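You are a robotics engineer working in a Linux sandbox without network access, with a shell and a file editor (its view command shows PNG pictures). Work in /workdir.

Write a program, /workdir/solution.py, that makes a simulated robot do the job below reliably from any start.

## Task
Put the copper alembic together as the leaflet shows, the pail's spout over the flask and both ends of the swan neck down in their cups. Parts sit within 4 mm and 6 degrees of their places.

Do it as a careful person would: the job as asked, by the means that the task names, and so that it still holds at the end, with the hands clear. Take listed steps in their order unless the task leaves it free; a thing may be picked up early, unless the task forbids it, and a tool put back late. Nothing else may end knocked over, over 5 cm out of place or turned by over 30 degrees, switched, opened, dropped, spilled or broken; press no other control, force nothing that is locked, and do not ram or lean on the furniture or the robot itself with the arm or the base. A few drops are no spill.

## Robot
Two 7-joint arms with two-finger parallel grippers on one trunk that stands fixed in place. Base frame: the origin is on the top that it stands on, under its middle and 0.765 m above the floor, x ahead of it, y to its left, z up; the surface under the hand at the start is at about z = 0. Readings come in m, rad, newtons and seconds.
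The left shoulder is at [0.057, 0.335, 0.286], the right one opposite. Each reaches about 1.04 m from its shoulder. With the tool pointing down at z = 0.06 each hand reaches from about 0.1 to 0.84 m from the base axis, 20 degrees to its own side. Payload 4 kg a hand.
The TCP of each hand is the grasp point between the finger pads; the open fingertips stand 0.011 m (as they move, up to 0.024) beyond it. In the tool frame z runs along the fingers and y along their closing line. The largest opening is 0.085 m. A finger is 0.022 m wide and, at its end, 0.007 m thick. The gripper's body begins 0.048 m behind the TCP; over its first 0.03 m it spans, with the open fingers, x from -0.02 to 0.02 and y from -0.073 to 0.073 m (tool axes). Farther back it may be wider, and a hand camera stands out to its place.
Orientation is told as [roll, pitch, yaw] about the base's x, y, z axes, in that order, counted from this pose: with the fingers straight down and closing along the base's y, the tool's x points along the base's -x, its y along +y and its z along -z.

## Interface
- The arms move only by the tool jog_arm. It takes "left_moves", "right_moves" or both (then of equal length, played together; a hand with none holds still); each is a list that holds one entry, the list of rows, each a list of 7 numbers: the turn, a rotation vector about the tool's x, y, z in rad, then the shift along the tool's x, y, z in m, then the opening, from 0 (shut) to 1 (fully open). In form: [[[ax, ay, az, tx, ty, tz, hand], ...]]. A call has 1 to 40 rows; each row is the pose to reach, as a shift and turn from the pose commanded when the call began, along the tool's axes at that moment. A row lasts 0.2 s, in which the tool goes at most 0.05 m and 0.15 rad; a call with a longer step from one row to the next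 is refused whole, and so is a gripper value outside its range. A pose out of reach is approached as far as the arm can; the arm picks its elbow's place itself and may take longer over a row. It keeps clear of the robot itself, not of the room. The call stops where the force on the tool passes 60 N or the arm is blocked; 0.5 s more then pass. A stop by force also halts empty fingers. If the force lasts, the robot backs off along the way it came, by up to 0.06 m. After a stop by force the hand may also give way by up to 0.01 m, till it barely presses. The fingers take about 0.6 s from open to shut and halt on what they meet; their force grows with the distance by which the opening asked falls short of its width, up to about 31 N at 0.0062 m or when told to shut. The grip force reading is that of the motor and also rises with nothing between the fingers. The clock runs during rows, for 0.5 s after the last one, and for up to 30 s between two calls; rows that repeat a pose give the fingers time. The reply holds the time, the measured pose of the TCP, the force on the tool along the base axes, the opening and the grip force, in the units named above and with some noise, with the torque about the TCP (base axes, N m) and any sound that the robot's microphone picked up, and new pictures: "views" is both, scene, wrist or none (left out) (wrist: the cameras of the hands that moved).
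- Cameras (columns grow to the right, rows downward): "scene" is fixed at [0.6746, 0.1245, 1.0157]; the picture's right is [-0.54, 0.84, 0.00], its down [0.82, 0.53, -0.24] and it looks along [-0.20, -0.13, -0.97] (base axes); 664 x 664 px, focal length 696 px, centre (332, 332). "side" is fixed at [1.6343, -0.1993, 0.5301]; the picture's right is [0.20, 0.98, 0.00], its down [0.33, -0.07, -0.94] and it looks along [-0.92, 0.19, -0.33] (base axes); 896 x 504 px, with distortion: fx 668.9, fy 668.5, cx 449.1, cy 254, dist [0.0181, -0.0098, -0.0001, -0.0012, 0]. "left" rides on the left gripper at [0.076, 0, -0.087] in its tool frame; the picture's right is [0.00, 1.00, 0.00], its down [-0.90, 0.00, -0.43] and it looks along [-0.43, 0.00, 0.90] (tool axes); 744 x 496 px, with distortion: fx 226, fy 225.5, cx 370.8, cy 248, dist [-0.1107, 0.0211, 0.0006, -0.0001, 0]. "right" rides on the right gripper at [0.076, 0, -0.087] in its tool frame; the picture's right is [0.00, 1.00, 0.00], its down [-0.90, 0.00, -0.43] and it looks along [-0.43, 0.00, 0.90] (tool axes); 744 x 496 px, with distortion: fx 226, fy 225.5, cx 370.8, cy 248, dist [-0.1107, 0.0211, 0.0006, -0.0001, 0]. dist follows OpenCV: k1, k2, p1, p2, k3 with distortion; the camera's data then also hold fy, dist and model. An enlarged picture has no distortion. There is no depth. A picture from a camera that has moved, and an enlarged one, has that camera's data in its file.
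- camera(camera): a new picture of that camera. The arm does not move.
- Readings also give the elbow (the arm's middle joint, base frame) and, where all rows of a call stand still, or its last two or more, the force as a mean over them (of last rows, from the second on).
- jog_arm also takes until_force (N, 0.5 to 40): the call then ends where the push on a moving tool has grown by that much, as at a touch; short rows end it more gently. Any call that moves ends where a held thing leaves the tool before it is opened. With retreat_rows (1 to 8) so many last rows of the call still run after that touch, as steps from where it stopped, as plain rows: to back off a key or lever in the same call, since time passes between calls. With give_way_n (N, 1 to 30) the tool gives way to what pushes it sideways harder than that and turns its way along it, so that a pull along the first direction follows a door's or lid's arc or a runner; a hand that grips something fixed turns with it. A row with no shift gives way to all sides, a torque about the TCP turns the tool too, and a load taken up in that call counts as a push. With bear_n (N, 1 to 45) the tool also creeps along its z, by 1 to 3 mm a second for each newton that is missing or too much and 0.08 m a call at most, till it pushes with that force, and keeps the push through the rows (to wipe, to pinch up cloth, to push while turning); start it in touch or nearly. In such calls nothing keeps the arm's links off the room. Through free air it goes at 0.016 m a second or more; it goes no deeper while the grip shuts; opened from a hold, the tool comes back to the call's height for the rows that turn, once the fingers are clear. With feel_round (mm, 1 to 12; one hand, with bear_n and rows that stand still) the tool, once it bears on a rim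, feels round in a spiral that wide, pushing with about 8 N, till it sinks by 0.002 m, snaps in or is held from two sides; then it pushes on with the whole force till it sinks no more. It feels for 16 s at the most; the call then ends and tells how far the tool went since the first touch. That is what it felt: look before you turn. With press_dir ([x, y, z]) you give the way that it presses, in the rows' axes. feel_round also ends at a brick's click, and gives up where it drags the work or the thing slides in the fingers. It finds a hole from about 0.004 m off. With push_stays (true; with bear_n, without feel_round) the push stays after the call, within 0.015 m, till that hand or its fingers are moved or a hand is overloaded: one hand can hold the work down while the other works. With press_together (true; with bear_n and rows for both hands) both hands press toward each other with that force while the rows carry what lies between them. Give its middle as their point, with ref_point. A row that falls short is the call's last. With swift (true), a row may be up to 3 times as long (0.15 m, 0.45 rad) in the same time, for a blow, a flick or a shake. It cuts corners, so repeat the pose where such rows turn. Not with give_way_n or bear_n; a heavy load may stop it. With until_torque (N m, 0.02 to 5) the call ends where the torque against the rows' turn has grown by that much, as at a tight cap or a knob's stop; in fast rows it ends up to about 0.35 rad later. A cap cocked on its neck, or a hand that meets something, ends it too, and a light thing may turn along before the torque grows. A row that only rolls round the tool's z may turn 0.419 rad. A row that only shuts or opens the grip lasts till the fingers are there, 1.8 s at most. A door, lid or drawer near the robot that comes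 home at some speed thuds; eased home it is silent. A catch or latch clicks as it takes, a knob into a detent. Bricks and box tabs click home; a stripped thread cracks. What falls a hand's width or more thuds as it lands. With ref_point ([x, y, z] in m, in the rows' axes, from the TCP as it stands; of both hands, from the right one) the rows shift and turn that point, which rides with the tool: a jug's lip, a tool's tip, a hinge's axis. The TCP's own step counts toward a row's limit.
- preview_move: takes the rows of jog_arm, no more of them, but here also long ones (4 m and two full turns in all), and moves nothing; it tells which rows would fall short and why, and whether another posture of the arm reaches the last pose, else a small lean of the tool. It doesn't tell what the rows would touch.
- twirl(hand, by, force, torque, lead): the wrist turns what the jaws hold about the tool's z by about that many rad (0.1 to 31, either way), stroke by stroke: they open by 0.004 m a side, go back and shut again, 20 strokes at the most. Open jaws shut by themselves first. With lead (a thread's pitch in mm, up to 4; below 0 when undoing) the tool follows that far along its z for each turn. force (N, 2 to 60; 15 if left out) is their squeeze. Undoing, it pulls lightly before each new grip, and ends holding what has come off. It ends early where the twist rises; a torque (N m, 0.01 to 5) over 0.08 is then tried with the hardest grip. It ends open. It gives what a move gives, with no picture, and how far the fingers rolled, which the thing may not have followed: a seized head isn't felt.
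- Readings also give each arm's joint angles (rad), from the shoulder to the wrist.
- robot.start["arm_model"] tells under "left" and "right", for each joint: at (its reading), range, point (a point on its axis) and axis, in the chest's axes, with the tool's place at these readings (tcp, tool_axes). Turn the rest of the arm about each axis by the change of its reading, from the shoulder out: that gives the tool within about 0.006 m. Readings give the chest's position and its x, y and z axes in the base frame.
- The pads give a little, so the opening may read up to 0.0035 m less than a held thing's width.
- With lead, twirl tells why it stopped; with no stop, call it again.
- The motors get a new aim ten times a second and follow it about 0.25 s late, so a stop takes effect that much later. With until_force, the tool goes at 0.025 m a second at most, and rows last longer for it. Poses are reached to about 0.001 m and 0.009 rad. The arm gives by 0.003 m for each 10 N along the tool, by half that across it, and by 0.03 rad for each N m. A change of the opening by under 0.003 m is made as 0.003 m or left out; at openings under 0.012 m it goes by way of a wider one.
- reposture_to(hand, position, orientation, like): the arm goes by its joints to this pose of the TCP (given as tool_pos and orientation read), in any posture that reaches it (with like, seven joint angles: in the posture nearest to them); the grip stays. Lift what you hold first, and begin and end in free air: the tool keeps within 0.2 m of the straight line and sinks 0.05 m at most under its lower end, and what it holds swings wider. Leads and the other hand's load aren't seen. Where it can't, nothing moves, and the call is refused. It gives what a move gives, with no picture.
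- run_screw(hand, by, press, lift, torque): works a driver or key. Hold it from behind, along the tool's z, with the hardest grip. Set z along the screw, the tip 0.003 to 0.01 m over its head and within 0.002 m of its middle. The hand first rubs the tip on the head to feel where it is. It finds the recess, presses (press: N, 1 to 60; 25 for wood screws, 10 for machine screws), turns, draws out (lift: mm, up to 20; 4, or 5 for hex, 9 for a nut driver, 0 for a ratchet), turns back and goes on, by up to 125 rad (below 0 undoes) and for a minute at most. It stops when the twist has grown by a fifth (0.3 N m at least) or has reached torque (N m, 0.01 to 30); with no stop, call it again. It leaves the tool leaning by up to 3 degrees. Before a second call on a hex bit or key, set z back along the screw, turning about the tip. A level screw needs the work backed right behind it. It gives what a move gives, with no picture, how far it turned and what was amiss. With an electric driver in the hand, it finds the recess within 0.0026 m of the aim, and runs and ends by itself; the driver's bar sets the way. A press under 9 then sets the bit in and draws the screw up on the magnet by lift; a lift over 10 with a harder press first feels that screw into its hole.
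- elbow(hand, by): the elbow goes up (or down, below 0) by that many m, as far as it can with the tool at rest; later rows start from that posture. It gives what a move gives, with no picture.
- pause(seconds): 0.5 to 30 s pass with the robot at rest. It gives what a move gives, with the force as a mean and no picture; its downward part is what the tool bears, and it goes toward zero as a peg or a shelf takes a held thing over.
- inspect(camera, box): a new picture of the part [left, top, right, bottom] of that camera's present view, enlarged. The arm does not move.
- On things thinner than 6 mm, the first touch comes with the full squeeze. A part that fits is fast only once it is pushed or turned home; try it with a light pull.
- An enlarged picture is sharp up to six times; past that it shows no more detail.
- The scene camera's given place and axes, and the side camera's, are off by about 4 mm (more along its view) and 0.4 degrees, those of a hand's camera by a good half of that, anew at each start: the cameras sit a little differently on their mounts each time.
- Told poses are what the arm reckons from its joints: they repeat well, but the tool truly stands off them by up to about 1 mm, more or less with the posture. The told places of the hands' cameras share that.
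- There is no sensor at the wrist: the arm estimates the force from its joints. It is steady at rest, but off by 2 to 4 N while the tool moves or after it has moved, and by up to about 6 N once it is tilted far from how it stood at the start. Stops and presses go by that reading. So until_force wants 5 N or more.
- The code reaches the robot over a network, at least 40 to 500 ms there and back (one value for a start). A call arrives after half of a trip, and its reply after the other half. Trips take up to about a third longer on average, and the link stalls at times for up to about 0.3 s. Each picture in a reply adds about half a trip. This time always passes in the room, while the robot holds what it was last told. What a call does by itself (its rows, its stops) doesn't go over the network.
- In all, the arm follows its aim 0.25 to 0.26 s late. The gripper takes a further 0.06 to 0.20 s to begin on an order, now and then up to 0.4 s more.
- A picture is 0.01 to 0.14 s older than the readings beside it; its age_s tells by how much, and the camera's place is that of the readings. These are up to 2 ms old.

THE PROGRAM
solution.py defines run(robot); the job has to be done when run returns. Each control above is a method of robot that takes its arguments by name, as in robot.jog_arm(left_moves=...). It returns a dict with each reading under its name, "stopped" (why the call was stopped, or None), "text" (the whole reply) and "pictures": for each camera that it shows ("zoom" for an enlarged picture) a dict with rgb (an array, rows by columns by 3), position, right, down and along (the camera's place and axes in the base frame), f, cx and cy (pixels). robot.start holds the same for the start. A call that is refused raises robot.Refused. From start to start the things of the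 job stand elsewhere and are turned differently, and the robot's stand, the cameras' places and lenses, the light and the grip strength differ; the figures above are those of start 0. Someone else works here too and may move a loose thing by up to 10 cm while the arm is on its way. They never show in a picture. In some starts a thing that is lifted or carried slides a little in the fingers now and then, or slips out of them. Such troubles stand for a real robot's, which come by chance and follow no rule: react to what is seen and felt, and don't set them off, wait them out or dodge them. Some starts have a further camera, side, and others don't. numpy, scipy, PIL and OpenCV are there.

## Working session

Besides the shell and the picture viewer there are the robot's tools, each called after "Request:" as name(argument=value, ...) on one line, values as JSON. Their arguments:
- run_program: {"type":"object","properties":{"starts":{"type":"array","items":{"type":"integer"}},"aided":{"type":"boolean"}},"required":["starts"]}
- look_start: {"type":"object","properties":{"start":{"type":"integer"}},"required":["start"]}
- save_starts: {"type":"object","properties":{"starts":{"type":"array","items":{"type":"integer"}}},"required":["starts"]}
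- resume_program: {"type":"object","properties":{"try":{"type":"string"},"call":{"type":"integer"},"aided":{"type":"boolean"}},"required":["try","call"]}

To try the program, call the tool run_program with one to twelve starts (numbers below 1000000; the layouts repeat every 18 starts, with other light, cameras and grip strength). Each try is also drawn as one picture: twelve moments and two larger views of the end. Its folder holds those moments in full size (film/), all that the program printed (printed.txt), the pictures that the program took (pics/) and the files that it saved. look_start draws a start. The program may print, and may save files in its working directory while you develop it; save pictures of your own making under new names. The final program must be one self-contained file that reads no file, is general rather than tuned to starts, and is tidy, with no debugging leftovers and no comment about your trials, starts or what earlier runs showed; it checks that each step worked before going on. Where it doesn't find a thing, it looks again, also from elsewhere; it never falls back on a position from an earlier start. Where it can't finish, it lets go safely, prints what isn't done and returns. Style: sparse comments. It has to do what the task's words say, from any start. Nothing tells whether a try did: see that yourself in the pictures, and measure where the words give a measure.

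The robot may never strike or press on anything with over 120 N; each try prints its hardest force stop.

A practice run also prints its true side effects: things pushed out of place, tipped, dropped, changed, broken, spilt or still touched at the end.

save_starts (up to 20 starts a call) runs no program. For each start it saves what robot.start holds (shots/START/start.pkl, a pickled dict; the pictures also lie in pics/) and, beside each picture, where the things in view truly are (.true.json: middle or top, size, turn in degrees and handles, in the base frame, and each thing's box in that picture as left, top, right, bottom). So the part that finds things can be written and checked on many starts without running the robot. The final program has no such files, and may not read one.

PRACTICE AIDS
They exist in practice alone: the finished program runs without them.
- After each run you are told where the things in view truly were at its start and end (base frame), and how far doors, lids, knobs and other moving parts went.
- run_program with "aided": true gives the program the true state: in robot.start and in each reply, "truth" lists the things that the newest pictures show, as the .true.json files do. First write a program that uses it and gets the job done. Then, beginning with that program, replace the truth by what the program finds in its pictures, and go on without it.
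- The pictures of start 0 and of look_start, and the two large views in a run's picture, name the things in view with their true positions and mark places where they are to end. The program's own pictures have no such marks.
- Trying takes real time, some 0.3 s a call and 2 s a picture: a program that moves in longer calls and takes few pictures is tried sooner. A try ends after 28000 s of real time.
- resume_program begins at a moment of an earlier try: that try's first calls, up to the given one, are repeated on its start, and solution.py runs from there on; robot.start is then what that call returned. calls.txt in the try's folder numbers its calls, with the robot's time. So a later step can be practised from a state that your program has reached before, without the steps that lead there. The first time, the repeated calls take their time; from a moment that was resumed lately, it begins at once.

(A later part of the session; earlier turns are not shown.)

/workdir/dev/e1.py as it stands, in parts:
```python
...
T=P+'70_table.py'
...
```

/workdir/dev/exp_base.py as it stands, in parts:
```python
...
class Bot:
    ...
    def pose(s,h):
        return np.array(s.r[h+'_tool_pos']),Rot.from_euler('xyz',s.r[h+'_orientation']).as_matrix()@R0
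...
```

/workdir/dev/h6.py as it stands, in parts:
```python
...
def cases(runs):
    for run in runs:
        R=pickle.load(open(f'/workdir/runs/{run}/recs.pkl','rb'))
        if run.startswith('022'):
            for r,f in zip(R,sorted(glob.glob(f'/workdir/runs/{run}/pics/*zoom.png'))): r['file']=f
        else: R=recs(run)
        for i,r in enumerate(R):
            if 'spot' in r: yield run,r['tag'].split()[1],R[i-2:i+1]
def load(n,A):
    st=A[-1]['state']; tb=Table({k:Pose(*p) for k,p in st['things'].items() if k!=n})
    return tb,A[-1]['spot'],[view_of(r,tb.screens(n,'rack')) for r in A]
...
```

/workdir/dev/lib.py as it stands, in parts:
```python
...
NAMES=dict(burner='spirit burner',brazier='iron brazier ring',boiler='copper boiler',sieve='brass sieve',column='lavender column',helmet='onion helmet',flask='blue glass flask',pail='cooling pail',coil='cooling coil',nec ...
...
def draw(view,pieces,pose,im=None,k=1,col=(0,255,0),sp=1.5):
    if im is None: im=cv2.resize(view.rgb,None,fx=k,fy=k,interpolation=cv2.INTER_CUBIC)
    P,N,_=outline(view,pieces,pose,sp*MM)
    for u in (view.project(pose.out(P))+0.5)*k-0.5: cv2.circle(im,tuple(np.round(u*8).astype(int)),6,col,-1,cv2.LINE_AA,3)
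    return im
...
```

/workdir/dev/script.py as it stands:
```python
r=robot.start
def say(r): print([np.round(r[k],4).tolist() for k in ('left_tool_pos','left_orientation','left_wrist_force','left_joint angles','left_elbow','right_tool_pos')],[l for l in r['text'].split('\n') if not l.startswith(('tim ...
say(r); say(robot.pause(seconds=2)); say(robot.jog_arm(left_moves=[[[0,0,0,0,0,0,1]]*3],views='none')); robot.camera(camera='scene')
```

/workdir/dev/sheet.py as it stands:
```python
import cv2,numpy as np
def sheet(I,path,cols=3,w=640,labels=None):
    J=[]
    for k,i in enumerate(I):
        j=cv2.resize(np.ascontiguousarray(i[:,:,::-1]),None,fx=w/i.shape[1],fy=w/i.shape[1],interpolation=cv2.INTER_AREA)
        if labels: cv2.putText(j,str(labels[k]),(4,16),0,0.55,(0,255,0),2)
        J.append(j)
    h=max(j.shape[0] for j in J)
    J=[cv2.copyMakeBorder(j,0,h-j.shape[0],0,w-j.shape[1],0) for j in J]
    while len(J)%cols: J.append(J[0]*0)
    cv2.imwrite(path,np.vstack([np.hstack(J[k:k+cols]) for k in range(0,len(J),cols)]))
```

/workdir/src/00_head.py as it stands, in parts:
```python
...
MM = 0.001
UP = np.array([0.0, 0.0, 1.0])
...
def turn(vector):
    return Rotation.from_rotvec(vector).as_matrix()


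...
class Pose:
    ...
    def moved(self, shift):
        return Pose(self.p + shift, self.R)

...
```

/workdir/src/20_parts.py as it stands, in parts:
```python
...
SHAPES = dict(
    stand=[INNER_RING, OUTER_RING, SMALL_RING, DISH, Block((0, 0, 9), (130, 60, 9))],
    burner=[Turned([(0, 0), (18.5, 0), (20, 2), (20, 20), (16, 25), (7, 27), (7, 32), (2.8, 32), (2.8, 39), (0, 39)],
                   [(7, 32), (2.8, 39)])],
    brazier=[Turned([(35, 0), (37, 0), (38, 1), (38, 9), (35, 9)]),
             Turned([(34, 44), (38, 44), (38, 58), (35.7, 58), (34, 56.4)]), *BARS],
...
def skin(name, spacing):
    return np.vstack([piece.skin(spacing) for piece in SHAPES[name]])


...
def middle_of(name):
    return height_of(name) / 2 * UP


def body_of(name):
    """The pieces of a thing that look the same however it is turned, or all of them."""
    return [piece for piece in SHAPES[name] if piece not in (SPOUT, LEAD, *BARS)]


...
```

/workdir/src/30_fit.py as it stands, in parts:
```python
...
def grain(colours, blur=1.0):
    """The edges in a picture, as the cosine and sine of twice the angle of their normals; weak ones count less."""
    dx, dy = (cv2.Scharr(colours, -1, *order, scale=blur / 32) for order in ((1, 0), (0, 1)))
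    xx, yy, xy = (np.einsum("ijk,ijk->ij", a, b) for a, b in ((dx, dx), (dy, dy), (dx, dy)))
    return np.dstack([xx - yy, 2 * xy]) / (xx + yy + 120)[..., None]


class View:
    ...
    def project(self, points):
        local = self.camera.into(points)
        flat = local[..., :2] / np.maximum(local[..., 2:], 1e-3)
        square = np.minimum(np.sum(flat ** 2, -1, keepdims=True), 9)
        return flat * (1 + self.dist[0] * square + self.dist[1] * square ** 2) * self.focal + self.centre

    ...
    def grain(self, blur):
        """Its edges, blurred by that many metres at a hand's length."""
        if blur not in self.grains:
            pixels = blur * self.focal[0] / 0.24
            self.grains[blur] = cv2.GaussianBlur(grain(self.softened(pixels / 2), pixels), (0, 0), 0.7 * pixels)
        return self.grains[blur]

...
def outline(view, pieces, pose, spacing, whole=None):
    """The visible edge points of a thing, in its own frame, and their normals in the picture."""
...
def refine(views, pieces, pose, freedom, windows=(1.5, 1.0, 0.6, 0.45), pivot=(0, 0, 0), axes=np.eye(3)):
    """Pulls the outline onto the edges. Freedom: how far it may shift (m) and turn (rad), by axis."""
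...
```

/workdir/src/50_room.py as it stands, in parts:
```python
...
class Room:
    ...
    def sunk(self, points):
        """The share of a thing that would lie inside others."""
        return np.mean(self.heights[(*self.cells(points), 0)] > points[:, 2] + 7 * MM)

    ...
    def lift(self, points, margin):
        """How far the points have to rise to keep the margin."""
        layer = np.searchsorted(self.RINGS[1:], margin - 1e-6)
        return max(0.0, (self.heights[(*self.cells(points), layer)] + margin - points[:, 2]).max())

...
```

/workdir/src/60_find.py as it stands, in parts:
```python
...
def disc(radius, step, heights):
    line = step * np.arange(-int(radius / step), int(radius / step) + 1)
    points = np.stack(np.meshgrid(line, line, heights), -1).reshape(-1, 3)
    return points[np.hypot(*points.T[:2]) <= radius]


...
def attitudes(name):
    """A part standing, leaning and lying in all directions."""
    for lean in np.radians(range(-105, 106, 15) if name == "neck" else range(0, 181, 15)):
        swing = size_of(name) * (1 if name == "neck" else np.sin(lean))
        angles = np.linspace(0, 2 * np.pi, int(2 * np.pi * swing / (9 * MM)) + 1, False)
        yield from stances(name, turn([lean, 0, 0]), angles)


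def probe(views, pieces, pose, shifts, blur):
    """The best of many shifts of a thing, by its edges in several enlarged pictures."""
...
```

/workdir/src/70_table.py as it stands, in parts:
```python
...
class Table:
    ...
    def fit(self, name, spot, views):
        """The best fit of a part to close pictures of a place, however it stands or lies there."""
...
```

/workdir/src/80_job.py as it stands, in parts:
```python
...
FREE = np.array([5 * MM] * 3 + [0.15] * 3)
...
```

```bash
cd /workdir && cat dev/h6.py && cat dev/ed.py && cat dev/lib.py && cat dev/tail.py && cat dev/slip.py && ls dev/data runs
```

```text
from lib import *
import time
def cases(runs):
    for run in runs:
        R=pickle.load(open(f'/workdir/runs/{run}/recs.pkl','rb'))
        if run.startswith('022'):
            for r,f in zip(R,sorted(glob.glob(f'/workdir/runs/{run}/pics/*zoom.png'))): r['file']=f
        else: R=recs(run)
        for i,r in enumerate(R):
            if 'spot' in r: yield run,r['tag'].split()[1],R[i-2:i+1]
def load(n,A):
    st=A[-1]['state']; tb=Table({k:Pose(*p) for k,p in st['things'].items() if k!=n})
    return tb,A[-1]['spot'],[view_of(r,tb.screens(n,'rack')) for r in A]
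if __name__=='__main__':
  k=0; only=sys.argv[2].split(',')
  for run,n,A in cases(sys.argv[3:]):
    if only!=['all'] and n+run[-2:] not in only: continue
    tb,g,V=load(n,A); T=A[-1]['truth'][NAMES[n]]; off=np.linalg.norm((g-T['centre'])[:2])
    k+=1
    if sys.argv[1]!='x' and k%2!=int(sys.argv[1]): continue
    t=time.time(); f=tb.fit(n,g,V); m=f.pose.out(middle_of(n)+[0.0153*(n=='pail'),0,0]); e=(m-T['centre'])*1e3; lean=np.degrees(f.pose.lean)
    bad=np.abs(e).max()>3.5 or abs(lean-T['tilt'])>5
    print(('BAD ' if off<0.06 else 'false ')*int(bad)+n+run[-2:],'e%.2f'%f.evidence,*([np.round(e),'lean %.0f/%d'%(lean,T['tilt'])] if bad else []),'%.0fs'%(time.time()-t),end='; ',flush=True)
def sub(path,a,b,count=1):
    path='/workdir/'+path; s=open(path).read(); assert a in s,(path,a); open(path,'w').write(s.replace(a,b,count))
def between(path,a,b,new):
    path='/workdir/'+path; s=open(path).read(); i=s.index(a); j=s.index(b,i); open(path,'w').write(s[:i]+new+s[j:])
import sys,glob,pickle,json; sys.path.insert(0,'/workdir/dev')
exec(''.join(open(f).read() for f in sorted(glob.glob('/workdir/src/*.py'))))
from sheet import sheet
np.set_printoptions(precision=2,suppress=True,linewidth=200)
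NAMES=dict(burner='spirit burner',brazier='iron brazier ring',boiler='copper boiler',sieve='brass sieve',column='lavender column',helmet='onion helmet',flask='blue glass flask',pail='cooling pail',coil='cooling coil',neck='swan neck',stand='alembic stand',leaflet='alembic leaflet')
def true_pose(T,n):
    t=T[NAMES[n]]; c=np.array(t['centre']); c[2]=t['foot_top_z'][0]; a=np.radians(t['yaw'])
    if n=='pail': c-=0.016*bearing(a)
    return Pose(c,turn(UP*a))
def tcp_of(r,h): return Pose(r[h+'_tool_pos'],Rotation.from_euler('xyz',r[h+'_orientation']).as_matrix()@np.diag([-1.,1,-1]))
def draw(view,pieces,pose,im=None,k=1,col=(0,255,0),sp=1.5):
    if im is None: im=cv2.resize(view.rgb,None,fx=k,fy=k,interpolation=cv2.INTER_CUBIC)
    P,N,_=outline(view,pieces,pose,sp*MM)
    for u in (view.project(pose.out(P))+0.5)*k-0.5: cv2.circle(im,tuple(np.round(u*8).astype(int)),6,col,-1,cv2.LINE_AA,3)
    return im
def crop(view,pieces,pose,im,k=1,m=15):
    P,N,_=outline(view,pieces,pose,2*MM); U=view.project(pose.out(P))*k
    if not len(U): return im
    c=(U.min(0)+U.max(0))/2; h=(U.max(0)-U.min(0)).max()/2+m
    return cv2.getRectSubPix(im,(int(2*h),int(2*h)),tuple(c.astype(float)))
def recs(run):
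    R=pickle.load(open(f'/workdir/runs/{run}/recs.pkl','rb'))
    F=[f for f in sorted(glob.glob(f'/workdir/runs/{run}/pics/*.png'),key=lambda f:int(f.split('/')[-1].split('_')[0])) if not f.split('/')[-1].startswith('000')]
    assert len(F)==len(R),(len(F),len(R))
    for r,f in zip(R,F): r['file']=f
    return R
def pic_of(r):
    p=dict(r['pic']); p['rgb']=cv2.imread(r['file'])[:,:,::-1].copy(); return p
def view_of(r,screens=()):
    p=pic_of(r)
    if r['cam'] in('left','right'):
        t=tcp_of(r['r'],r['cam']); return View(p,t@Pose(*r['state']['lens'][r['cam']]),[(fingers(r['r'][r['cam']+'_gripper_width']),t),*screens])
    return View(p,None,screens)


# ================= development only
import pickle, time as _time, traceback
np.set_printoptions(precision=1,suppress=True,linewidth=250)
NAMES=dict(burner='spirit burner',brazier='iron brazier ring',boiler='copper boiler',sieve='brass sieve',column='lavender column',helmet='onion helmet',flask='blue glass flask',pail='cooling pail',coil='cooling coil',neck='swan neck',stand='alembic stand',leaflet='alembic leaflet')
LOG=open('log.txt','w'); TRUTH={}; RECS=[]; TAG=['']; NOW=[0.0]; CALLS=[0]; LAST={}; JUST=[None]
def log(*a): print(f'[{CALLS[0]} {NOW[0]:.0f}s]',*a,file=LOG,flush=True)
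def true_pose(n):
    if NAMES.get(n) not in TRUTH: return None
    t=TRUTH[NAMES[n]]; c=np.array(t['centre']); c[2]=t['foot_top_z'][0]; a=np.radians(t['yaw'])
    if n=='pail': c-=0.016*bearing(a)
    return Pose(c,turn(UP*a))
class Spy:
    def __init__(s,robot): s.robot=robot; s.start=robot.start; s.Refused=robot.Refused; s.note(robot.start,'start',{})
    def note(s,r,name,kw):
        NOW[0]=r.get('time',NOW[0])
        if 'left_tool_pos' in r: LAST.update({k:v for k,v in r.items() if k not in('pictures','truth','arm_model')})
        for t in r.get('truth') or []:
            if t['name'] not in NAMES.values() and not t['name'].startswith('flower'): continue
            o=TRUTH.get(t['name'])
            if o and (np.abs(np.subtract(o['centre'],t['centre'])).max()>0.0025 or abs(o['tilt']-t['tilt'])>1) and not (JOB[0] and JOB[0].carried and NAMES[JOB[0].carried.name]==t['name']) and not (t['name']==JUST[0] and not JUST.__setitem__(0,None)): log('   MOVED',t['name'],o['centre'],o['yaw'],'->',t['centre'],t['yaw'],t['tilt'])
            TRUTH[t['name']]=t
        if r.get('stopped') or 'reach' in r['text'] or 'sound' in r['text'] or 'thud' in r['text']: log('   !!',name,r.get('stopped'),[l[:160] for l in r['text'].split('\n') if not l.startswith(('time','left_','right_','chest','stopped','left joints','right joints'))],'at',r.get('left_tool_pos') if 'left_moves' in kw else r.get('right_tool_pos'),'rows',len((kw.get('left_moves') or kw.get('right_moves') or [[]])[0]))
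        if name!='start':
            for c,p in (r.get('pictures') or {}).items():
                q=dict(p); q['rgb']=None; q['kind']=c
                RECS.append(dict(cam=kw.get('camera'),tag=TAG[0],call=CALLS[0],pic=q,r=dict(LAST),truth=dict(TRUTH),state=STATE()))
    def __getattr__(s,name):
        def call(**kw):
            CALLS[0]+=1
            t=_time.time()
            try: r=getattr(s.robot,name)(**kw); SPENT[name]=SPENT.get(name,0)+_time.time()-t
            except s.Refused as e: log('   REFUSED',name,str(e)[:200]); raise
            s.note(r,name,kw); return r
        return call
JOB=[None]; SPENT={}
def STATE():
    j=JOB[0]
    return j and dict(things={n:(p.p,p.R) for n,p in j.table.things.items()},lens={a.side:(a.lens.p,a.lens.R) for a in j.arms},flowers=j.table.flowers,held=j.carried and (j.carried.name,j.carried.held.p.copy(),j.carried.held.R.copy()))
def hook(cls,name,after,tag=None):
    f=getattr(cls,name,None)
    if f is None: return
    def g(self,*a,**k):
        if tag: old=TAG[0]; TAG[0]=tag(self,*a)
        t=_time.process_time(); before=after(self,None,a,None) if getattr(after,'pre',0) else None
        try: r=f(self,*a,**k)
        except Trouble as e:
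            if not getattr(e,'told',0): e.told=1; log('TROUBLE in',name,':',e)
            raise
        finally:
            if tag: TAG[0]=old
        after(self,r,a,before if getattr(after,'pre',0) else _time.process_time()-t); return r
    setattr(cls,name,g)
def vs(n,pose):
    t=true_pose(n)
    return '' if t is None else f'vs truth {(pose.p-t.p)*1e3} yaw {np.degrees(wrap(pose.yaw-t.yaw)):.0f}'
def fs(f): return f'e{f.evidence:.2f} s{f.seen:.2f}'
def d_plan(j,p,a,t):
    if JOB[0].table is not j: return
    if p is None: return log('PLAN',a[1],'none cpu %.1f'%t)
    tool=p.tool(j.things[p.name]); put=p.tool((p.spot or j.seat(p.name))@p.stance); tl=lambda x:np.degrees(np.arcsin(x.R[2,0]))
    log('PLAN' if not p.spot else 'SHIFT',p.name,p.arm.side,np.round(tool.p*1e3),'w%.0f head %.0f->%.0f tilt %.0f->%.0f %s cpu %.1f'%(p.width*1e3,np.degrees(tool.yaw),np.degrees(put.yaw),tl(tool),tl(put),'cost' if j.things[p.name].lean<0.1 else 'FALLEN',t),*([np.round(p.spot.p*1e3),'lean %.0f'%np.degrees(p.stance.lean)] if p.spot else []))
def d_hand(j,f,a,b):
    if b is None: return a[0].held
    g=a[0].pinch; h=a[0].held; d=(h.out(g)-b.out(g))*1e3; r=np.degrees(turn_of(h.R@b.R.T))
    log('  hand',f and fs(f),'shift',d,'turn',r,'w %.1f'%(a[0].arm.width*1e3),'SLID' if max(np.abs(d).max()/1.5,np.abs(r).max())>1 else '')
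d_hand.pre=1
def d_bel(j,f,a,b):
    if b is None: log('  see',TAG[0],':',a[0],fs(a[1]),'shift',(a[1].pose.p-j.table.things[a[0]].p)*1e3,vs(a[0],a[1].pose)); return 1
d_bel.pre=1
FITS=[]
_refine=refine
def refine(*a,**k):
    f=_refine(*a,**k); FITS[:]=[f,a[0]]; return f
def d_seat(j,r,a,t):
    f=FITS[0]; log('  sits',a[0],r,fs(f),'off',(f.pose.p-j.table.seat(a[0]).p)*1e3,'lean %.1f'%np.degrees(f.pose.lean),vs(a[0],f.pose),TRUTH.get(NAMES[a[0]],{}).get('foot_top_z'))
def d_str(arm,r,a,b):
    if b is None: return arm.joints.copy()
    if np.abs(b-arm.joints).max()>0.05: log('  straighten',arm.side,np.round(b,2).tolist(),'->',np.round(arm.joints,2).tolist())
d_str.pre=1
LEADS=[]
_leads=Table.leads
def leads(self,*a):
    r=_leads(self,*a); LEADS.extend(r); return r
Table.leads=leads
def d_search(tb,r,a,t):
    out=[]
    for n in a[0]:
        L=sorted([l for l in LEADS if l.name==n and 'merit' in l.__dict__],key=lambda l:-l.merit)
        mine=[l for l in L if tb.things.get(n) is l.pose]; tp=true_pose(n)
        l=(mine or L or [None])[0]
        if l is None: out.append(n+' NOLEAD'); continue
        e=0 if tp is None else np.linalg.norm(l.pose.p-tp.p)*1e3
        out.append(f'{n[:4]} {l.merit*100:.0f}'+('' if mine else ' MISS')+(f' E{e:.0f}' if e>3 else ''))
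    LEADS.clear()
    if out: log('SEARCH',a[2],'|'.join(out),'cpu %.0f'%t)
nop=lambda *a:None
hook(Table,'advance',d_plan); hook(Table,'search',d_search); hook(Table,'detour',lambda j,r,a,t:(log('DETOUR'),d_plan(j,r,a,t)))
hook(Job,'believe',d_bel); hook(Job,'in_hand',d_hand); hook(Job,'sits',d_seat,lambda j,n,*a:'sits '+n)
hook(Job,'take',nop,lambda j,p:'take '+p.name); hook(Job,'put',nop,lambda j,p:'put '+p.name)
hook(Job,'look_down',nop,lambda j,n,*a:'examine '+n); hook(Job,'find_parts',nop,lambda j,*a:'survey'); hook(Job,'find_furniture',nop,lambda j,*a:'furniture'); hook(Job,'audit',nop,lambda j:'audit')
hook(Job,'free_hands',nop,lambda j:'free'); hook(Job,'mount',nop); hook(Job,'look',lambda j,r,a,t:t>1 and log('  look cpu %.1f'%t))
def d_fit(tb,f,a,t):
    n=a[0]; T=TRUTH.get(NAMES[n]); m=f.pose.out(middle_of(n)+[0.0153*(n=='pail'),0,0])
    log('STUDY',n,'e%.2f'%f.evidence,'at',np.round(m*1e3),'lean %.0f'%np.degrees(f.pose.lean),'guess off %.0f'%(np.linalg.norm((a[1]-m)[:2])*1e3),*(['| truth err',np.round((m-T['centre'])*1e3),'tilt',T['tilt']] if T else []),'cpu %.0f'%t)
    RECS[-1]['spot']=a[1]
hook(Table,'fit',d_fit); hook(Job,'study',nop,lambda j,n,*a:'study '+n[0]); hook(Job,'set_down',nop,lambda j,p:'down '+p.name)
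_jog=Arm.jog
def jog(arm,poses,**k):
    r=_jog(arm,poses,**k)
    if not r and not k: log('   jog short',arm.side,apart(arm.pose,poses[-1])*[1e3,57.3],'joints',np.round(arm.joints,2).tolist(),'goal',np.round(poses[-1].p*1e3),'rows',len(poses))
    return r
Arm.jog=jog
def d_rel(j,r,a,b):
    if b is None: JUST[0]=NAMES[a[0].name]; return 1
d_rel.pre=1
hook(Job,'release',d_rel)
hook(Arm,'calibrate',lambda arm,f,a,t:log('calib',arm.side,fs(f),f.pose.p*1e3,turn_of(f.pose.R)*1e3),lambda arm:'calib')
hook(Arm,'straighten',d_str)
_go=Arm.go
def go(arm,*goals,**k):
    lag=(arm.pose.p-arm.aim.p)*1e3; r=_go(arm,*goals,**k)
    if 'until_force' in k: log('  guarded',r,'err',(arm.pose.p-goals[-1].p)*1e3,'F',arm.force,'lag',lag)
    return r
Arm.go=go
_run=run
def run(robot):
    init=Job.__init__
    def new(self,r): init(self,r); JOB[0]=self
    Job.__init__=new; t=_time.time()
    try: _run(Spy(robot))
    except Exception: log(traceback.format_exc()[-900:]); print('EXC',traceback.format_exc()[-300:])
    log('END real %.0f'%(_time.time()-t),JOB[0].table.seated,{k:round(v) for k,v in SPENT.items()},'cpu %.0f'%_time.process_time())
    pickle.dump(RECS,open('recs.pkl','wb'))

# ---- experiment: the harness opens the fingers during a carry
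_spy=Spy.__getattr__; DROPPED={}; RNG=[None]; FROM=[0]
def spy(s,name):
    call=_spy(s,name)
    def slipping(**kw):
        j=JOB[0]; p=j and j.carried
        if RNG[0] is None:
            RNG[0]=np.random.default_rng(int(s.start['right_tool_pos'][0]*1e6)+int(s.start['pictures']['scene']['rgb'].sum())); FROM[0]=int(RNG[0].choice(FIRSTS))
        key=p and p.arm.side+'_moves'
        if name!='jog_arm' or not p or p.spot or key not in kw or len(kw[key][0])<14 or not TAG[0].startswith('put') or DROPPED.get(p.name) or list(PARTS).index(p.name)<FROM[0]: return call(**kw)
        DROPPED[p.name]=1; rows=kw[key][0]; k=int(RNG[0].integers(7,min(18,len(rows)-3)))
        kw[key]=[[[*r[:6],0.0 if i<k else min(1.0,(p.arm.width+0.012)/OPEN)] for i,r in enumerate(rows[:k+3])]]
        r=dict(call(**kw)); r['stopped']='emulated slip'; log('DROP',p.name,'row',k,'of',len(rows),'tcp',np.round(np.array(r[p.arm.side+'_tool_pos'])*1e3))
        s.robot.pause(seconds=1); return r
    return slipping
Spy.__getattr__=spy
FIRSTS=[0,0,0,2,4,6]
dev/data:
028_start67
028_start68
028_start69
029_start70
029_start71
029_start72
029_start73
029_start74
029_start75

runs:
002_start0
003_start0
004_start12
005_start12
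006_start12
007_start9
008_start9
009_start9
010_start0
010_start1
010_start2
010_start3
010_start5
010_start6
011_start18
011_start19
011_start20
011_start21
011_start22
011_start23
011_start24
011_start25
011_start26
012_start19
012_start20
012_start26
012_start27
012_start28
012_start29
012_start30
012_start31
012_start32
012_start33
012_start34
012_start35
013_start13
013_start2
013_start4
013_start9
014_start4
015_start11
015_start13
015_start36
015_start9
016_start13
016_start36
016_start37
016_start38
016_start39
016_start40
017_start13
017_start38
017_start39
018_start41
018_start42
018_start43
018_start44
018_start45
018_start46
018_start47
018_start48
019_start49
019_start50
019_start51
019_start52
019_start53
019_start54
020_start55
020_start56
020_start57
020_start58
020_start59
020_start60
021_start56
022_start56
023_start61
023_start62
023_start63
023_start64
024_start61
025_start41
026_start65
026_start66
027_start65
028_start67
028_start68
028_start69
029_start70
029_start71
029_start72
029_start73
029_start74
029_start75
```

```bash
cd /workdir && cat dev/t4.py dev/t6.py dev/t7.py dev/resume.py
```

```text
from lib import *
import time
def load(k):
    class Rb: start=pickle.load(open(f'/workdir/shots/{k}/start.pkl','rb'))
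    return Job(Rb)
LAY=pickle.load(open('/workdir/dev/layouts.pkl','rb'))
def layout(k):
    j=load(0); tb=j.table; tb.things={n:Pose(*p) for n,p in LAY[k][0].items()}; tb.flowers=LAY[k][1]
    return k,j,tb
def tilt(p): return np.degrees(np.arcsin(p.R[2,0]))
if __name__=='__main__':
  for i in range(int(sys.argv[1]),int(sys.argv[2])):
    k,j,tb=layout(i); t=time.time(); out=[]
    for n in PARTS:
        p=tb.advance(j.arms,n)
        if p is None:
            try:
                q=tb.detour(j.arms,n); out.append(f'DETOUR {q.name} {np.round(q.spot.p*1e3)}'); tb.things[q.name]=q.spot@q.stance; p=tb.advance(j.arms,n)
            except Trouble as e: out.append(n+' NONE')
        if p: out.append(f"{n[:3]} {p.arm.side[0]}{tilt(p.tool(tb.things[n])):.0f}")
        tb.things[n]=tb.seat(n); tb.seated.add(n); tb.placed.add(n)
    print(k,'|'.join(out),'%.0f'%(time.time()-t),flush=True)
from t4 import *
import collections
def lying(n,lean,yaw):
    R=turn(np.radians(lean)*np.array([1,0,0]))@turn(UP*np.random.default_rng(int(yaw*100)).choice([-1,1])*2.1*(n=='pail'))
    return stances(n,R,[yaw])[0]
def ways(j,tb,p): return ''
if __name__=='__main__':
  C=collections.defaultdict(collections.Counter)
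  for i in range(int(sys.argv[1]),int(sys.argv[2])):
    k,j,tb=layout(i); t=time.time(); out=[]; rng=np.random.default_rng(i)
    for n in PARTS:
        home=tb.things[n]; room=tb.room(n)
        for _ in range(200):
            p=home.p+rng.uniform(0,1)*(tb.seat(n).p-home.p)+rng.normal(0,0.035,3); p[2]=tb.floor(p)
            lean=rng.choice(dict(burner=(132,132,90),boiler=(20,100),sieve=(127,),helmet=(119,),neck=(90,-90),brazier=(90,179.9),column=(90,179.9),pail=(90,179.9)).get(n,(90,))); pose=lying(n,lean,rng.uniform(0,6.28)).moved(p)
            if room.lift(pose.out(skin(n,4*MM)),0.002)<0.004 and p[2]<0.01: break
        tb.things[n]=pose; s=''
        kind="long"
        for step in range(5):
            q=tb.advance(j.arms,n)
            if q: s+=f'w{q.width*1e3:.0f}{q.arm.side[0]}{tilt(q.tool(tb.things[n])):.0f}>{tilt(q.tool((q.spot or tb.seat(n))@q.stance)):.0f}'+('~' if q.stance.lean>0.01 else '')+ways(j,tb,q); kind='direct' if step==0 else 'detour'; break
            try: q=tb.detour(j.arms,n); s+=f'D({q.name[:3]}{ways(j,tb,q)})'; tb.things[q.name]=q.spot@q.stance
            except Trouble: s+='NONE'; kind='none'; break
        C[n][kind+('!' if '!' in s else '')]+=1
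        out.append(f'{n[:3]}{lean} {s}')
        tb.things[n]=tb.seat(n); tb.seated.add(n); tb.placed.add(n)
    print(k,'|'.join(out),'%.0f'%(time.time()-t),flush=True)
  print({n:dict(c) for n,c in C.items()})
from t4 import *
run,n=sys.argv[1:3]
R=[r for r in pickle.load(open(f'/workdir/runs/{run}/recs.pkl','rb')) if n in r['state']['things'] and r['call']<=int((sys.argv[3:] or [1e9])[0])]; st=R[-1]['state']
j=load(0); tb=j.table; tb.things={k:Pose(*p) for k,p in st['things'].items()}; tb.flowers=st['flowers']
for k in PARTS:
    if k==n: break
    tb.placed.add(k); tb.seated.add(k)
p=tb.things[n]; S=tb.things['stand']; print('in stand frame',S.into(p.out(middle_of(n)))*1e3,'axis',p.R[:,2]@S.R,'lean',np.degrees(p.lean))
t=time.time(); q=tb.advance(j.arms,n)
if not q:
    try: q=tb.detour(j.arms,n); print('detour',q.name)
    except Trouble as e: print(e)
if q: print(q.arm.side,q.width,tilt(q.tool(tb.things[q.name])))
print(time.time()-t)

# ---- experiment: go on from a moment of an earlier try
def restore(robot, source, call):
    for side in ('left','right'): robot.start['pictures'][side]=robot.camera(camera=side)['pictures'][side]
    spy=Spy(robot); job=JOB[0]=Job(spy)
    rec=[r for r in pickle.load(open(f'/workdir/runs/{source}/recs.pkl','rb')) if r['call']<=call][-1]; st=rec['state']
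    for k,t in rec['truth'].items(): TRUTH.setdefault(k,t)
    job.table.things={n:Pose(*p) for n,p in st['things'].items()}; job.table.flowers=st['flowers']
    for arm in job.arms:
        arm.lens=Pose(*st['lens'][arm.side]); arm.unwind=arm.calibrate=lambda:None
    for n in PARTS:
        if n in job.table.things and PARTS[n].base in (*job.table.seated,'stand') and apart(job.table.seat(n),job.table.things[n])[0]<0.004:
            job.table.seated.add(n); job.table.placed.add(n)
    log('RESTORED',job.table.seated)
    return job
def run(robot):
    try: exec(open('/workdir/dev/script.py').read(),globals(),dict(robot=robot))
    except Exception: log(traceback.format_exc()[-900:]); print('EXC',traceback.format_exc()[-400:])
    pickle.dump(RECS,open('recs.pkl','wb'))
```

```bash
cd /workdir && for r in runs/029_start7*; do echo $r $(ls $r/pics | wc -l) $(ls dev/data/$(basename $r)/pics | wc -l); done; for s in 70 72; do grep -n "STUDY burner\|DROP burner" runs/029_start$s/log.txt | cut -c1-170; done; df -h /workdir | tail -1
```

```text
runs/029_start70 236 236
runs/029_start71 280 280
runs/029_start72 326 326
runs/029_start73 626 626
runs/029_start74 538 538
runs/029_start75 522 522
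24:[76 216s] DROP burner row 7 of 23 tcp [672.  19.  84.]
47:[155 436s] STUDY burner e1.36 at [711.  39.  20.] lean 1 guess off 1 | truth err [-0.  0. -0.] tilt 0 cpu 11
81:[269 739s] STUDY burner e1.40 at [517. -76.  25.] lean 179 guess off 7 | truth err [  0.  -0. -18.] tilt 0 cpu 9
84:[280 771s] STUDY burner e1.34 at [517. -76.  26.] lean 179 guess off 0 | truth err [  0.   0. -17.] tilt 0 cpu 11
124:[395 1094s] STUDY burner e1.37 at [518. -74.  26.] lean 179 guess off 8 | truth err [ -0.   1. -17.] tilt 0 cpu 7
127:[406 1123s] STUDY burner e1.35 at [518. -75.  25.] lean 178 guess off 0 | truth err [  0.   0. -18.] tilt 0 cpu 6
154:[489 1370s] STUDY burner e1.36 at [518. -74.  26.] lean 178 guess off 6 | truth err [  0.   0. -17.] tilt 0 cpu 7
157:[500 1400s] STUDY burner e1.39 at [518. -74.  26.] lean 179 guess off 0 | truth err [  0.  -0. -17.] tilt 0 cpu 7
23:[72 202s] DROP burner row 10 of 30 tcp [ 760. -123.  149.]
44:[148 421s] STUDY burner e1.38 at [ 792. -125.   27.] lean 0 guess off 1 | truth err [-0. -0. -1.] tilt 0 cpu 10
58:[172 481s] STUDY burner e0.36 at [782. -90.  28.] lean 76 guess off 36 | truth err [ 15. -32.  -0.] tilt 0 cpu 9
71:[222 645s] STUDY burner e1.42 at [767. -59.  28.] lean 1 guess off 2 | truth err [ 0. -1.  0.] tilt 0 cpu 9
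136:[407 1100s] STUDY burner e1.21 at [505. -80.  22.] lean 167 guess off 3 | truth err [ -1.  -1. -16.] tilt 0 cpu 7
153:[447 1192s] STUDY burner e0.66 at [735. -76.  23.] lean 138 guess off 16 | truth err [ 3. -1. -4.] tilt 93 cpu 6
201:[593 1577s] STUDY burner e0.65 at [735. -77.  22.] lean 144 guess off 7 | truth err [ 3. -2. -5.] tilt 93 cpu 11
219:[660 1798s] STUDY burner e0.58 at [737. -85.  24.] lean 124 guess off 9 | truth err [  5. -10.  -3.] tilt 93 cpu 7
241:[722 1981s] STUDY burner e0.65 at [736. -77.  22.] lean 146 guess off 8 | truth err [ 4. -2. -5.] tilt 93 cpu 9
/dev/vda        252G  3.6G   78G   5% /
```

```bash
cd /workdir/dev && cat sheet.py | head -20; cat > i1.py <<'E'
from h6 import *
out=[]
for run,n,A in cases(['029_start72']):
    if n=='burner' and A[-1]['call']==447:
        tb,g,V=load(n,A); print(A[-1]['truth'][NAMES[n]], g)
        f=tb.fit(n,g,V)
        for v in V:
            c=v.project(g); out.append(cv2.getRectSubPix(v.rgb,(260,260),tuple(c.astype(float))))
        for v in V:
            c=v.project(g); out.append(cv2.getRectSubPix(draw(v,SHAPES[n],f.pose),(260,260),tuple(c.astype(float))))
        print(V[0].rgb.shape)
im=np.vstack([np.hstack(out[:3]),np.hstack(out[3:])]); cv2.imwrite('/workdir/view/i1.png',cv2.resize(im,None,fx=1.3,fy=1.3)[:,:,::-1])
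E
OMP_NUM_THREADS=1 python i1.py
```

```text
import cv2,numpy as np
def sheet(I,path,cols=3,w=640,labels=None):
    J=[]
    for k,i in enumerate(I):
        j=cv2.resize(np.ascontiguousarray(i[:,:,::-1]),None,fx=w/i.shape[1],fy=w/i.shape[1],interpolation=cv2.INTER_AREA)
        if labels: cv2.putText(j,str(labels[k]),(4,16),0,0.55,(0,255,0),2)
        J.append(j)
    h=max(j.shape[0] for j in J)
    J=[cv2.copyMakeBorder(j,0,h-j.shape[0],0,w-j.shape[1],0) for j in J]
    while len(J)%cols: J.append(J[0]*0)
    cv2.imwrite(path,np.vstack([np.hstack(J[k:k+cols]) for k in range(0,len(J),cols)]))
{'name': 'spirit burner', 'centre': [0.732, -0.075, 0.027], 'size': [0.04, 0.04, 0.039], 'yaw': -121.0, 'tilt': 93, 'foot_top_z': [0.001, 0.053]} [ 0.75 -0.08  0.03]
(500, 744, 3)
```

View /workdir/view/i1.png

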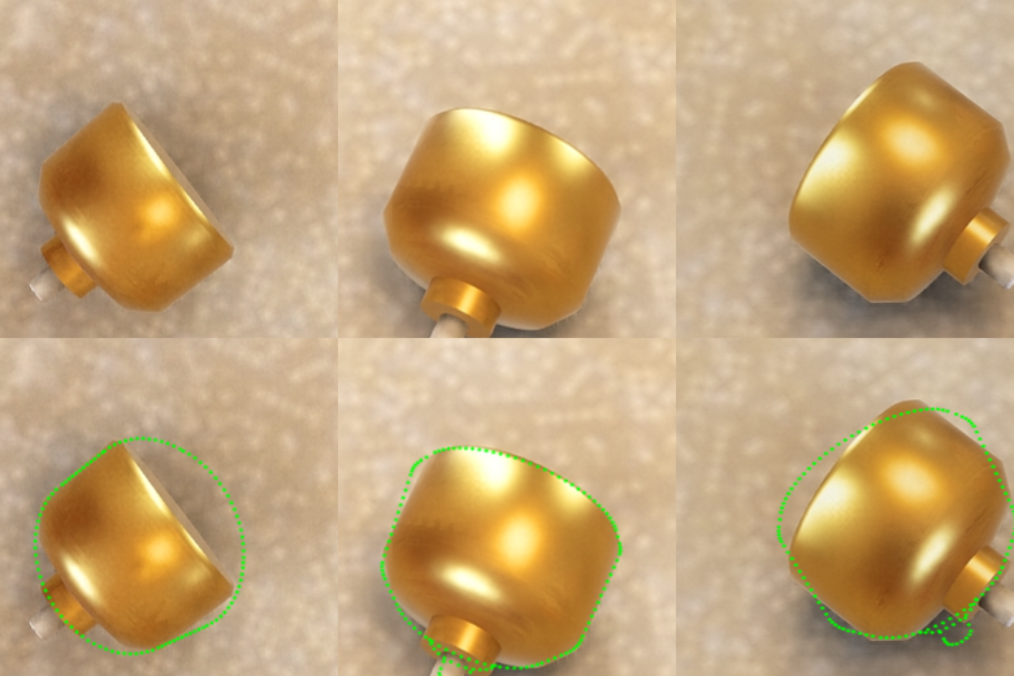

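```bash
cd /workdir/dev && cat > i1.py <<'E'
from h6 import *
for run,n,A in cases(['029_start72']):
    if n=='burner' and A[-1]['call']==447:
        tb,g,V=load(n,A); T=A[-1]['truth'][NAMES[n]]
        for r in A: print(r['truth'][NAMES[n]]['centre'],r['truth'][NAMES[n]]['yaw'],r['truth'][NAMES[n]]['tilt'])
        wide=disc(40 * MM, 2.5 * MM, np.array([0, 4, 8, 13, 18]) * MM)
        F=[probe(V,body_of(n),s.moved(g*[1,1,0]),wide,1.2*MM) for s in attitudes(n)]
        F.sort(key=lambda f:-f.evidence)
        room=tb.room(n,'rack'); shell=skin(n,5*MM)
        for f in F[:14]:
            p=f.pose.out(shell)
            print('%.2f'%f.evidence,np.round((f.pose.out(middle_of(n))-T['centre'])*1e3),'lean %.0f'%np.degrees(f.pose.lean),f.pose.R[:,2],room.sunk(p),room.lift(p,6*MM),p[:,2].min())
        print({k:(v.p,v.yaw) for k,v in tb.things.items() if 'tray' in k})
E
OMP_NUM_THREADS=1 python i1.py
```

```text
[0.732, -0.075, 0.027] -121.0 93
[0.732, -0.075, 0.027] -121.0 93
[0.732, -0.075, 0.027] -121.0 93
1.27 [ 5. -3. -7.] lean 165 [-0.15  0.21 -0.97] 0.013468013468013467 0.014011010152137036 -1.1009720003361811e-05
1.21 [  7. -10.  -7.] lean 135 [ 0.   -0.71 -0.71] 0.0 0.01003007954655995 0.003969920885573724
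1.19 [ 2. -3. -5.] lean 150 [-0.48  0.15 -0.87] 0.0 0.010021269577916589 0.003978730854217086
1.16 [ 5. -3. -7.] lean 135 [-0.55  0.44 -0.71] 0.0 0.01003007954655995 0.003969920885573724
1.16 [ 7. -3. -7.] lean 165 [ 0.15  0.21 -0.97] 0.013468013468013467 0.014011010152137036 -1.1009720003361811e-05
1.15 [ 7. -5. -7.] lean 165 [ 0.25 -0.08 -0.97] 0.013468013468013467 0.014011010152137036 -1.1009720003361811e-05
1.15 [12. -8. -5.] lean 120 [ 0.78 -0.39 -0.5 ] 0.0 0.009879097952733083 0.004120902479400591
1.15 [12. -5. -7.] lean 135 [ 0.69 -0.16 -0.71] 0.0 0.01003007954655995 0.003969920885573724
1.11 [-0. -3. -3.] lean 135 [-0.69  0.16 -0.71] 0.0 0.006030079546559954 0.00796992088557372
1.11 [ 2. -5. -7.] lean 165 [-0.25 -0.08 -0.97] 0.013468013468013467 0.014011010152137036 -1.1009720003361811e-05
1.11 [ 5. -0. -9.] lean 150 [-0.29  0.4  -0.87] 0.003367003367003367 0.014021269577916586 -2.1269145782910892e-05
1.11 [10. -5. -9.] lean 150 [ 0.48 -0.15 -0.87] 0.003367003367003367 0.014021269577916586 -2.1269145782910892e-05
1.10 [  7. -10.  -5.] lean 120 [ 0.   -0.87 -0.5 ] 0.0 0.009879097952733083 0.004120902479400591
1.08 [10. -8. -9.] lean 150 [ 0.29 -0.4  -0.87] 0.003367003367003367 0.014021269577916586 -2.1269145782910892e-05
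{'tray': (array([ 0.72, -0.15,  0.  ]), np.float64(-0.8073155226076238)), 'second_tray': (array([0.34, 0.25, 0.  ]), np.float64(2.332243648193103))}
```

```bash
cd /workdir/dev && cat > i1.py <<'E'
from h6 import *
for run,n,A in cases(['029_start72']):
    if n=='burner' and A[-1]['call'] in (447,660):
        tb,g,V=load(n,A); T=A[-1]['truth'][NAMES[n]]
        wide=disc(40 * MM, 2.5 * MM, np.array([0, 4, 8, 13, 18]) * MM)
        F=[probe(V,body_of(n),s.moved(g*[1,1,0]),wide,1.2*MM) for s in attitudes(n)]
        F.sort(key=lambda f:-f.evidence)
        seen=set()
        for k,f in enumerate(F):
            l=round(np.degrees(f.pose.lean))
            if l in seen: continue
            seen.add(l)
            r=refine(V,body_of(n),f.pose,FREE,(2,1.5,1,0.6),middle_of(n))
            print(k,'%.2f'%f.evidence,np.round((f.pose.out(middle_of(n))-T['centre'])*1e3),'lean',l,f.pose.R[:,2],'-> e%.2f'%r.evidence,'%.0f'%np.degrees(r.pose.lean),r.pose.R[:,2], 'probe %.2f'%probe(V,body_of(n),r.pose,np.zeros((1,3)),1.2*MM).evidence,[len(outline(v,body_of(n),r.pose,4*MM)[0]) for v in V])
E
OMP_NUM_THREADS=1 python i1.py
```

```text
0 1.27 [ 5. -3. -7.] lean 165 [-0.15  0.21 -0.97] -> e0.51 159 [-0.21  0.29 -0.93] probe 1.23 [39, 38, 40]
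1 1.21 [  7. -10.  -7.] lean 135 [ 0.   -0.71 -0.71] -> e0.43 140 [-0.06 -0.64 -0.77] probe 1.18 [39, 40, 39]
2 1.19 [ 2. -3. -5.] lean 150 [-0.48  0.15 -0.87] -> e0.40 144 [-0.5   0.3  -0.81] probe 1.09 [39, 49, 46]
6 1.15 [12. -8. -5.] lean 120 [ 0.78 -0.39 -0.5 ] -> e0.57 115 [ 0.79 -0.44 -0.42] probe 1.22 [54, 38, 46]
14 1.07 [ 7. -5. -8.] lean 180 [ 0. -0. -1.] -> e0.45 176 [ 0.02  0.07 -1.  ] probe 1.09 [31, 39, 39]
15 1.06 [12. -8. -4.] lean 105 [ 0.81 -0.53 -0.26] -> e0.54 104 [ 0.84 -0.49 -0.24] probe 1.04 [56, 47, 54]
17 1.06 [ 5. -5.  5.] lean 15 [-0.25 -0.08  0.97] -> e0.43 15 [-0.25 -0.08  0.96] probe 1.15 [78, 79, 78]
27 1.01 [12. -8.  1.] lean 90 [ 0.84 -0.55  0.  ] -> e0.57 87 [ 0.86 -0.51  0.05] probe 1.09 [61, 56, 56]
43 0.91 [7. 2. 3.] lean 30 [0.   0.5  0.87] -> e0.47 31 [0.02 0.52 0.85] probe 0.94 [77, 79, 82]
44 0.90 [ 7. -0.  4.] lean 45 [0.   0.71 0.71] -> e0.47 45 [0.01 0.71 0.71] probe 1.00 [76, 76, 78]
49 0.89 [ 15. -10.   1.] lean 75 [ 0.81 -0.53  0.26] -> e0.57 79 [ 0.82 -0.54  0.2 ] probe 1.09 [73, 58, 57]
60 0.82 [-0. -0.  3.] lean 60 [-0.69  0.52  0.5 ] -> e0.48 62 [-0.72  0.51  0.47] probe 0.89 [74, 78, 76]
72 0.77 [  7. -10.  -8.] lean 0 [0. 0. 1.] -> e0.38 4 [0.06 0.05 1.  ] probe 0.93 [83, 62, 62]
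0 1.26 [ 7. -4. -7.] lean 165 [-0.15  0.21 -0.97] -> e0.55 158 [-0.25  0.28 -0.93] probe 1.23 [39, 40, 38]
1 1.26 [12. -6. -9.] lean 150 [ 0.48 -0.15 -0.87] -> e0.61 147 [ 0.5  -0.19 -0.84] probe 1.33 [38, 39, 39]
3 1.19 [  7. -11.  -7.] lean 135 [ 0.   -0.71 -0.71] -> e0.51 137 [ 0.01 -0.69 -0.73] probe 1.21 [38, 40, 39]
6 1.14 [ 7. -4. -8.] lean 180 [ 0. -0. -1.] -> e0.50 174 [ 0.1  -0.03 -0.99] probe 1.15 [39, 39, 39]
7 1.13 [  7. -11.  -1.] lean 120 [ 0.   -0.87 -0.5 ] -> e0.49 121 [ 0.02 -0.86 -0.51] probe 1.14 [49, 51, 39]
24 1.04 [14. -9. -4.] lean 105 [ 0.81 -0.53 -0.26] -> e0.55 103 [ 0.82 -0.52 -0.22] probe 1.10 [56, 44, 51]
31 1.02 [12. -9.  1.] lean 90 [ 0.84 -0.55  0.  ] -> e0.63 88 [ 0.86 -0.51  0.04] probe 1.18 [51, 55, 54]
32 1.02 [7. 1. 4.] lean 45 [0.   0.71 0.71] -> e0.52 47 [-0.02  0.73  0.68] probe 1.03 [79, 73, 79]
39 0.97 [ 7.  1. -1.] lean 30 [0.   0.5  0.87] -> e0.41 30 [0.02 0.5  0.86] probe 0.93 [79, 75, 83]
46 0.94 [ 7. -4. -3.] lean 15 [ 0.   -0.26  0.97] -> e0.38 14 [ 0.01 -0.24  0.97] probe 0.96 [79, 71, 75]
54 0.87 [ 7. -9. -8.] lean 0 [0. 0. 1.] -> e0.41 2 [-0.01 -0.03  1.  ] probe 0.80 [77, 62, 62]
63 0.83 [ 4. -4. -3.] lean 75 [-0.88  0.39  0.26] -> e0.46 74 [-0.87  0.4   0.28] probe 0.82 [74, 77, 71]
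75 0.78 [-1. -1.  3.] lean 60 [-0.69  0.52  0.5 ] -> e0.48 60 [-0.7   0.52  0.5 ] probe 0.85 [76, 81, 78]
```

```bash
cd /workdir/dev && cat > i1.py <<'E'
from h6 import *
out=[]
for run,n,A in cases(['029_start72']):
    if n=='burner' and A[-1]['call'] in (447,):
        tb,g,V=load(n,A); T=A[-1]['truth'][NAMES[n]]
        R=turn(np.radians(93)*np.cross(UP,[-0.857,0.515,0])); pose=Pose(T['centre']-R@middle_of(n),R)
        r=refine(V,body_of(n),pose,FREE,(2,1.5,1,0.6),middle_of(n))
        print(r.evidence,r.pose.R[:,2],[probe([v],body_of(n),r.pose,np.zeros((1,3)),b).evidence for v in V for b in (1.2*MM,0.6*MM)],[len(outline(v,body_of(n),r.pose,4*MM)[0]) for v in V])
        for v in V:
            c=v.project(np.array(T['centre'])); out.append(cv2.getRectSubPix(draw(v,SHAPES[n],r.pose,sp=4),(260,260),tuple(c.astype(float))))
        for v in V:
            c=v.project(np.array(T['centre'])); G=np.linalg.norm(v.grain(1.2*MM),axis=2); out.append(cv2.getRectSubPix(np.uint8(np.dstack([G]*3)*255),(260,260),tuple(c.astype(float))))
im=np.vstack([np.hstack(out[:3]),np.hstack(out[3:])]); cv2.imwrite('/workdir/view/i1.png',cv2.resize(im,None,fx=1.3,fy=1.3)[:,:,::-1])
E
OMP_NUM_THREADS=1 python i1.py
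```

```text
1.1258899763817356 [-0.85  0.52 -0.05] [np.float64(1.2596084273927914), np.float64(1.1491854823964722), np.float64(1.1124645440597105), np.float64(1.3487852874046005), np.float64(1.1508201063637193), np.float64(1.398944640216553)] [58, 71, 70]
```

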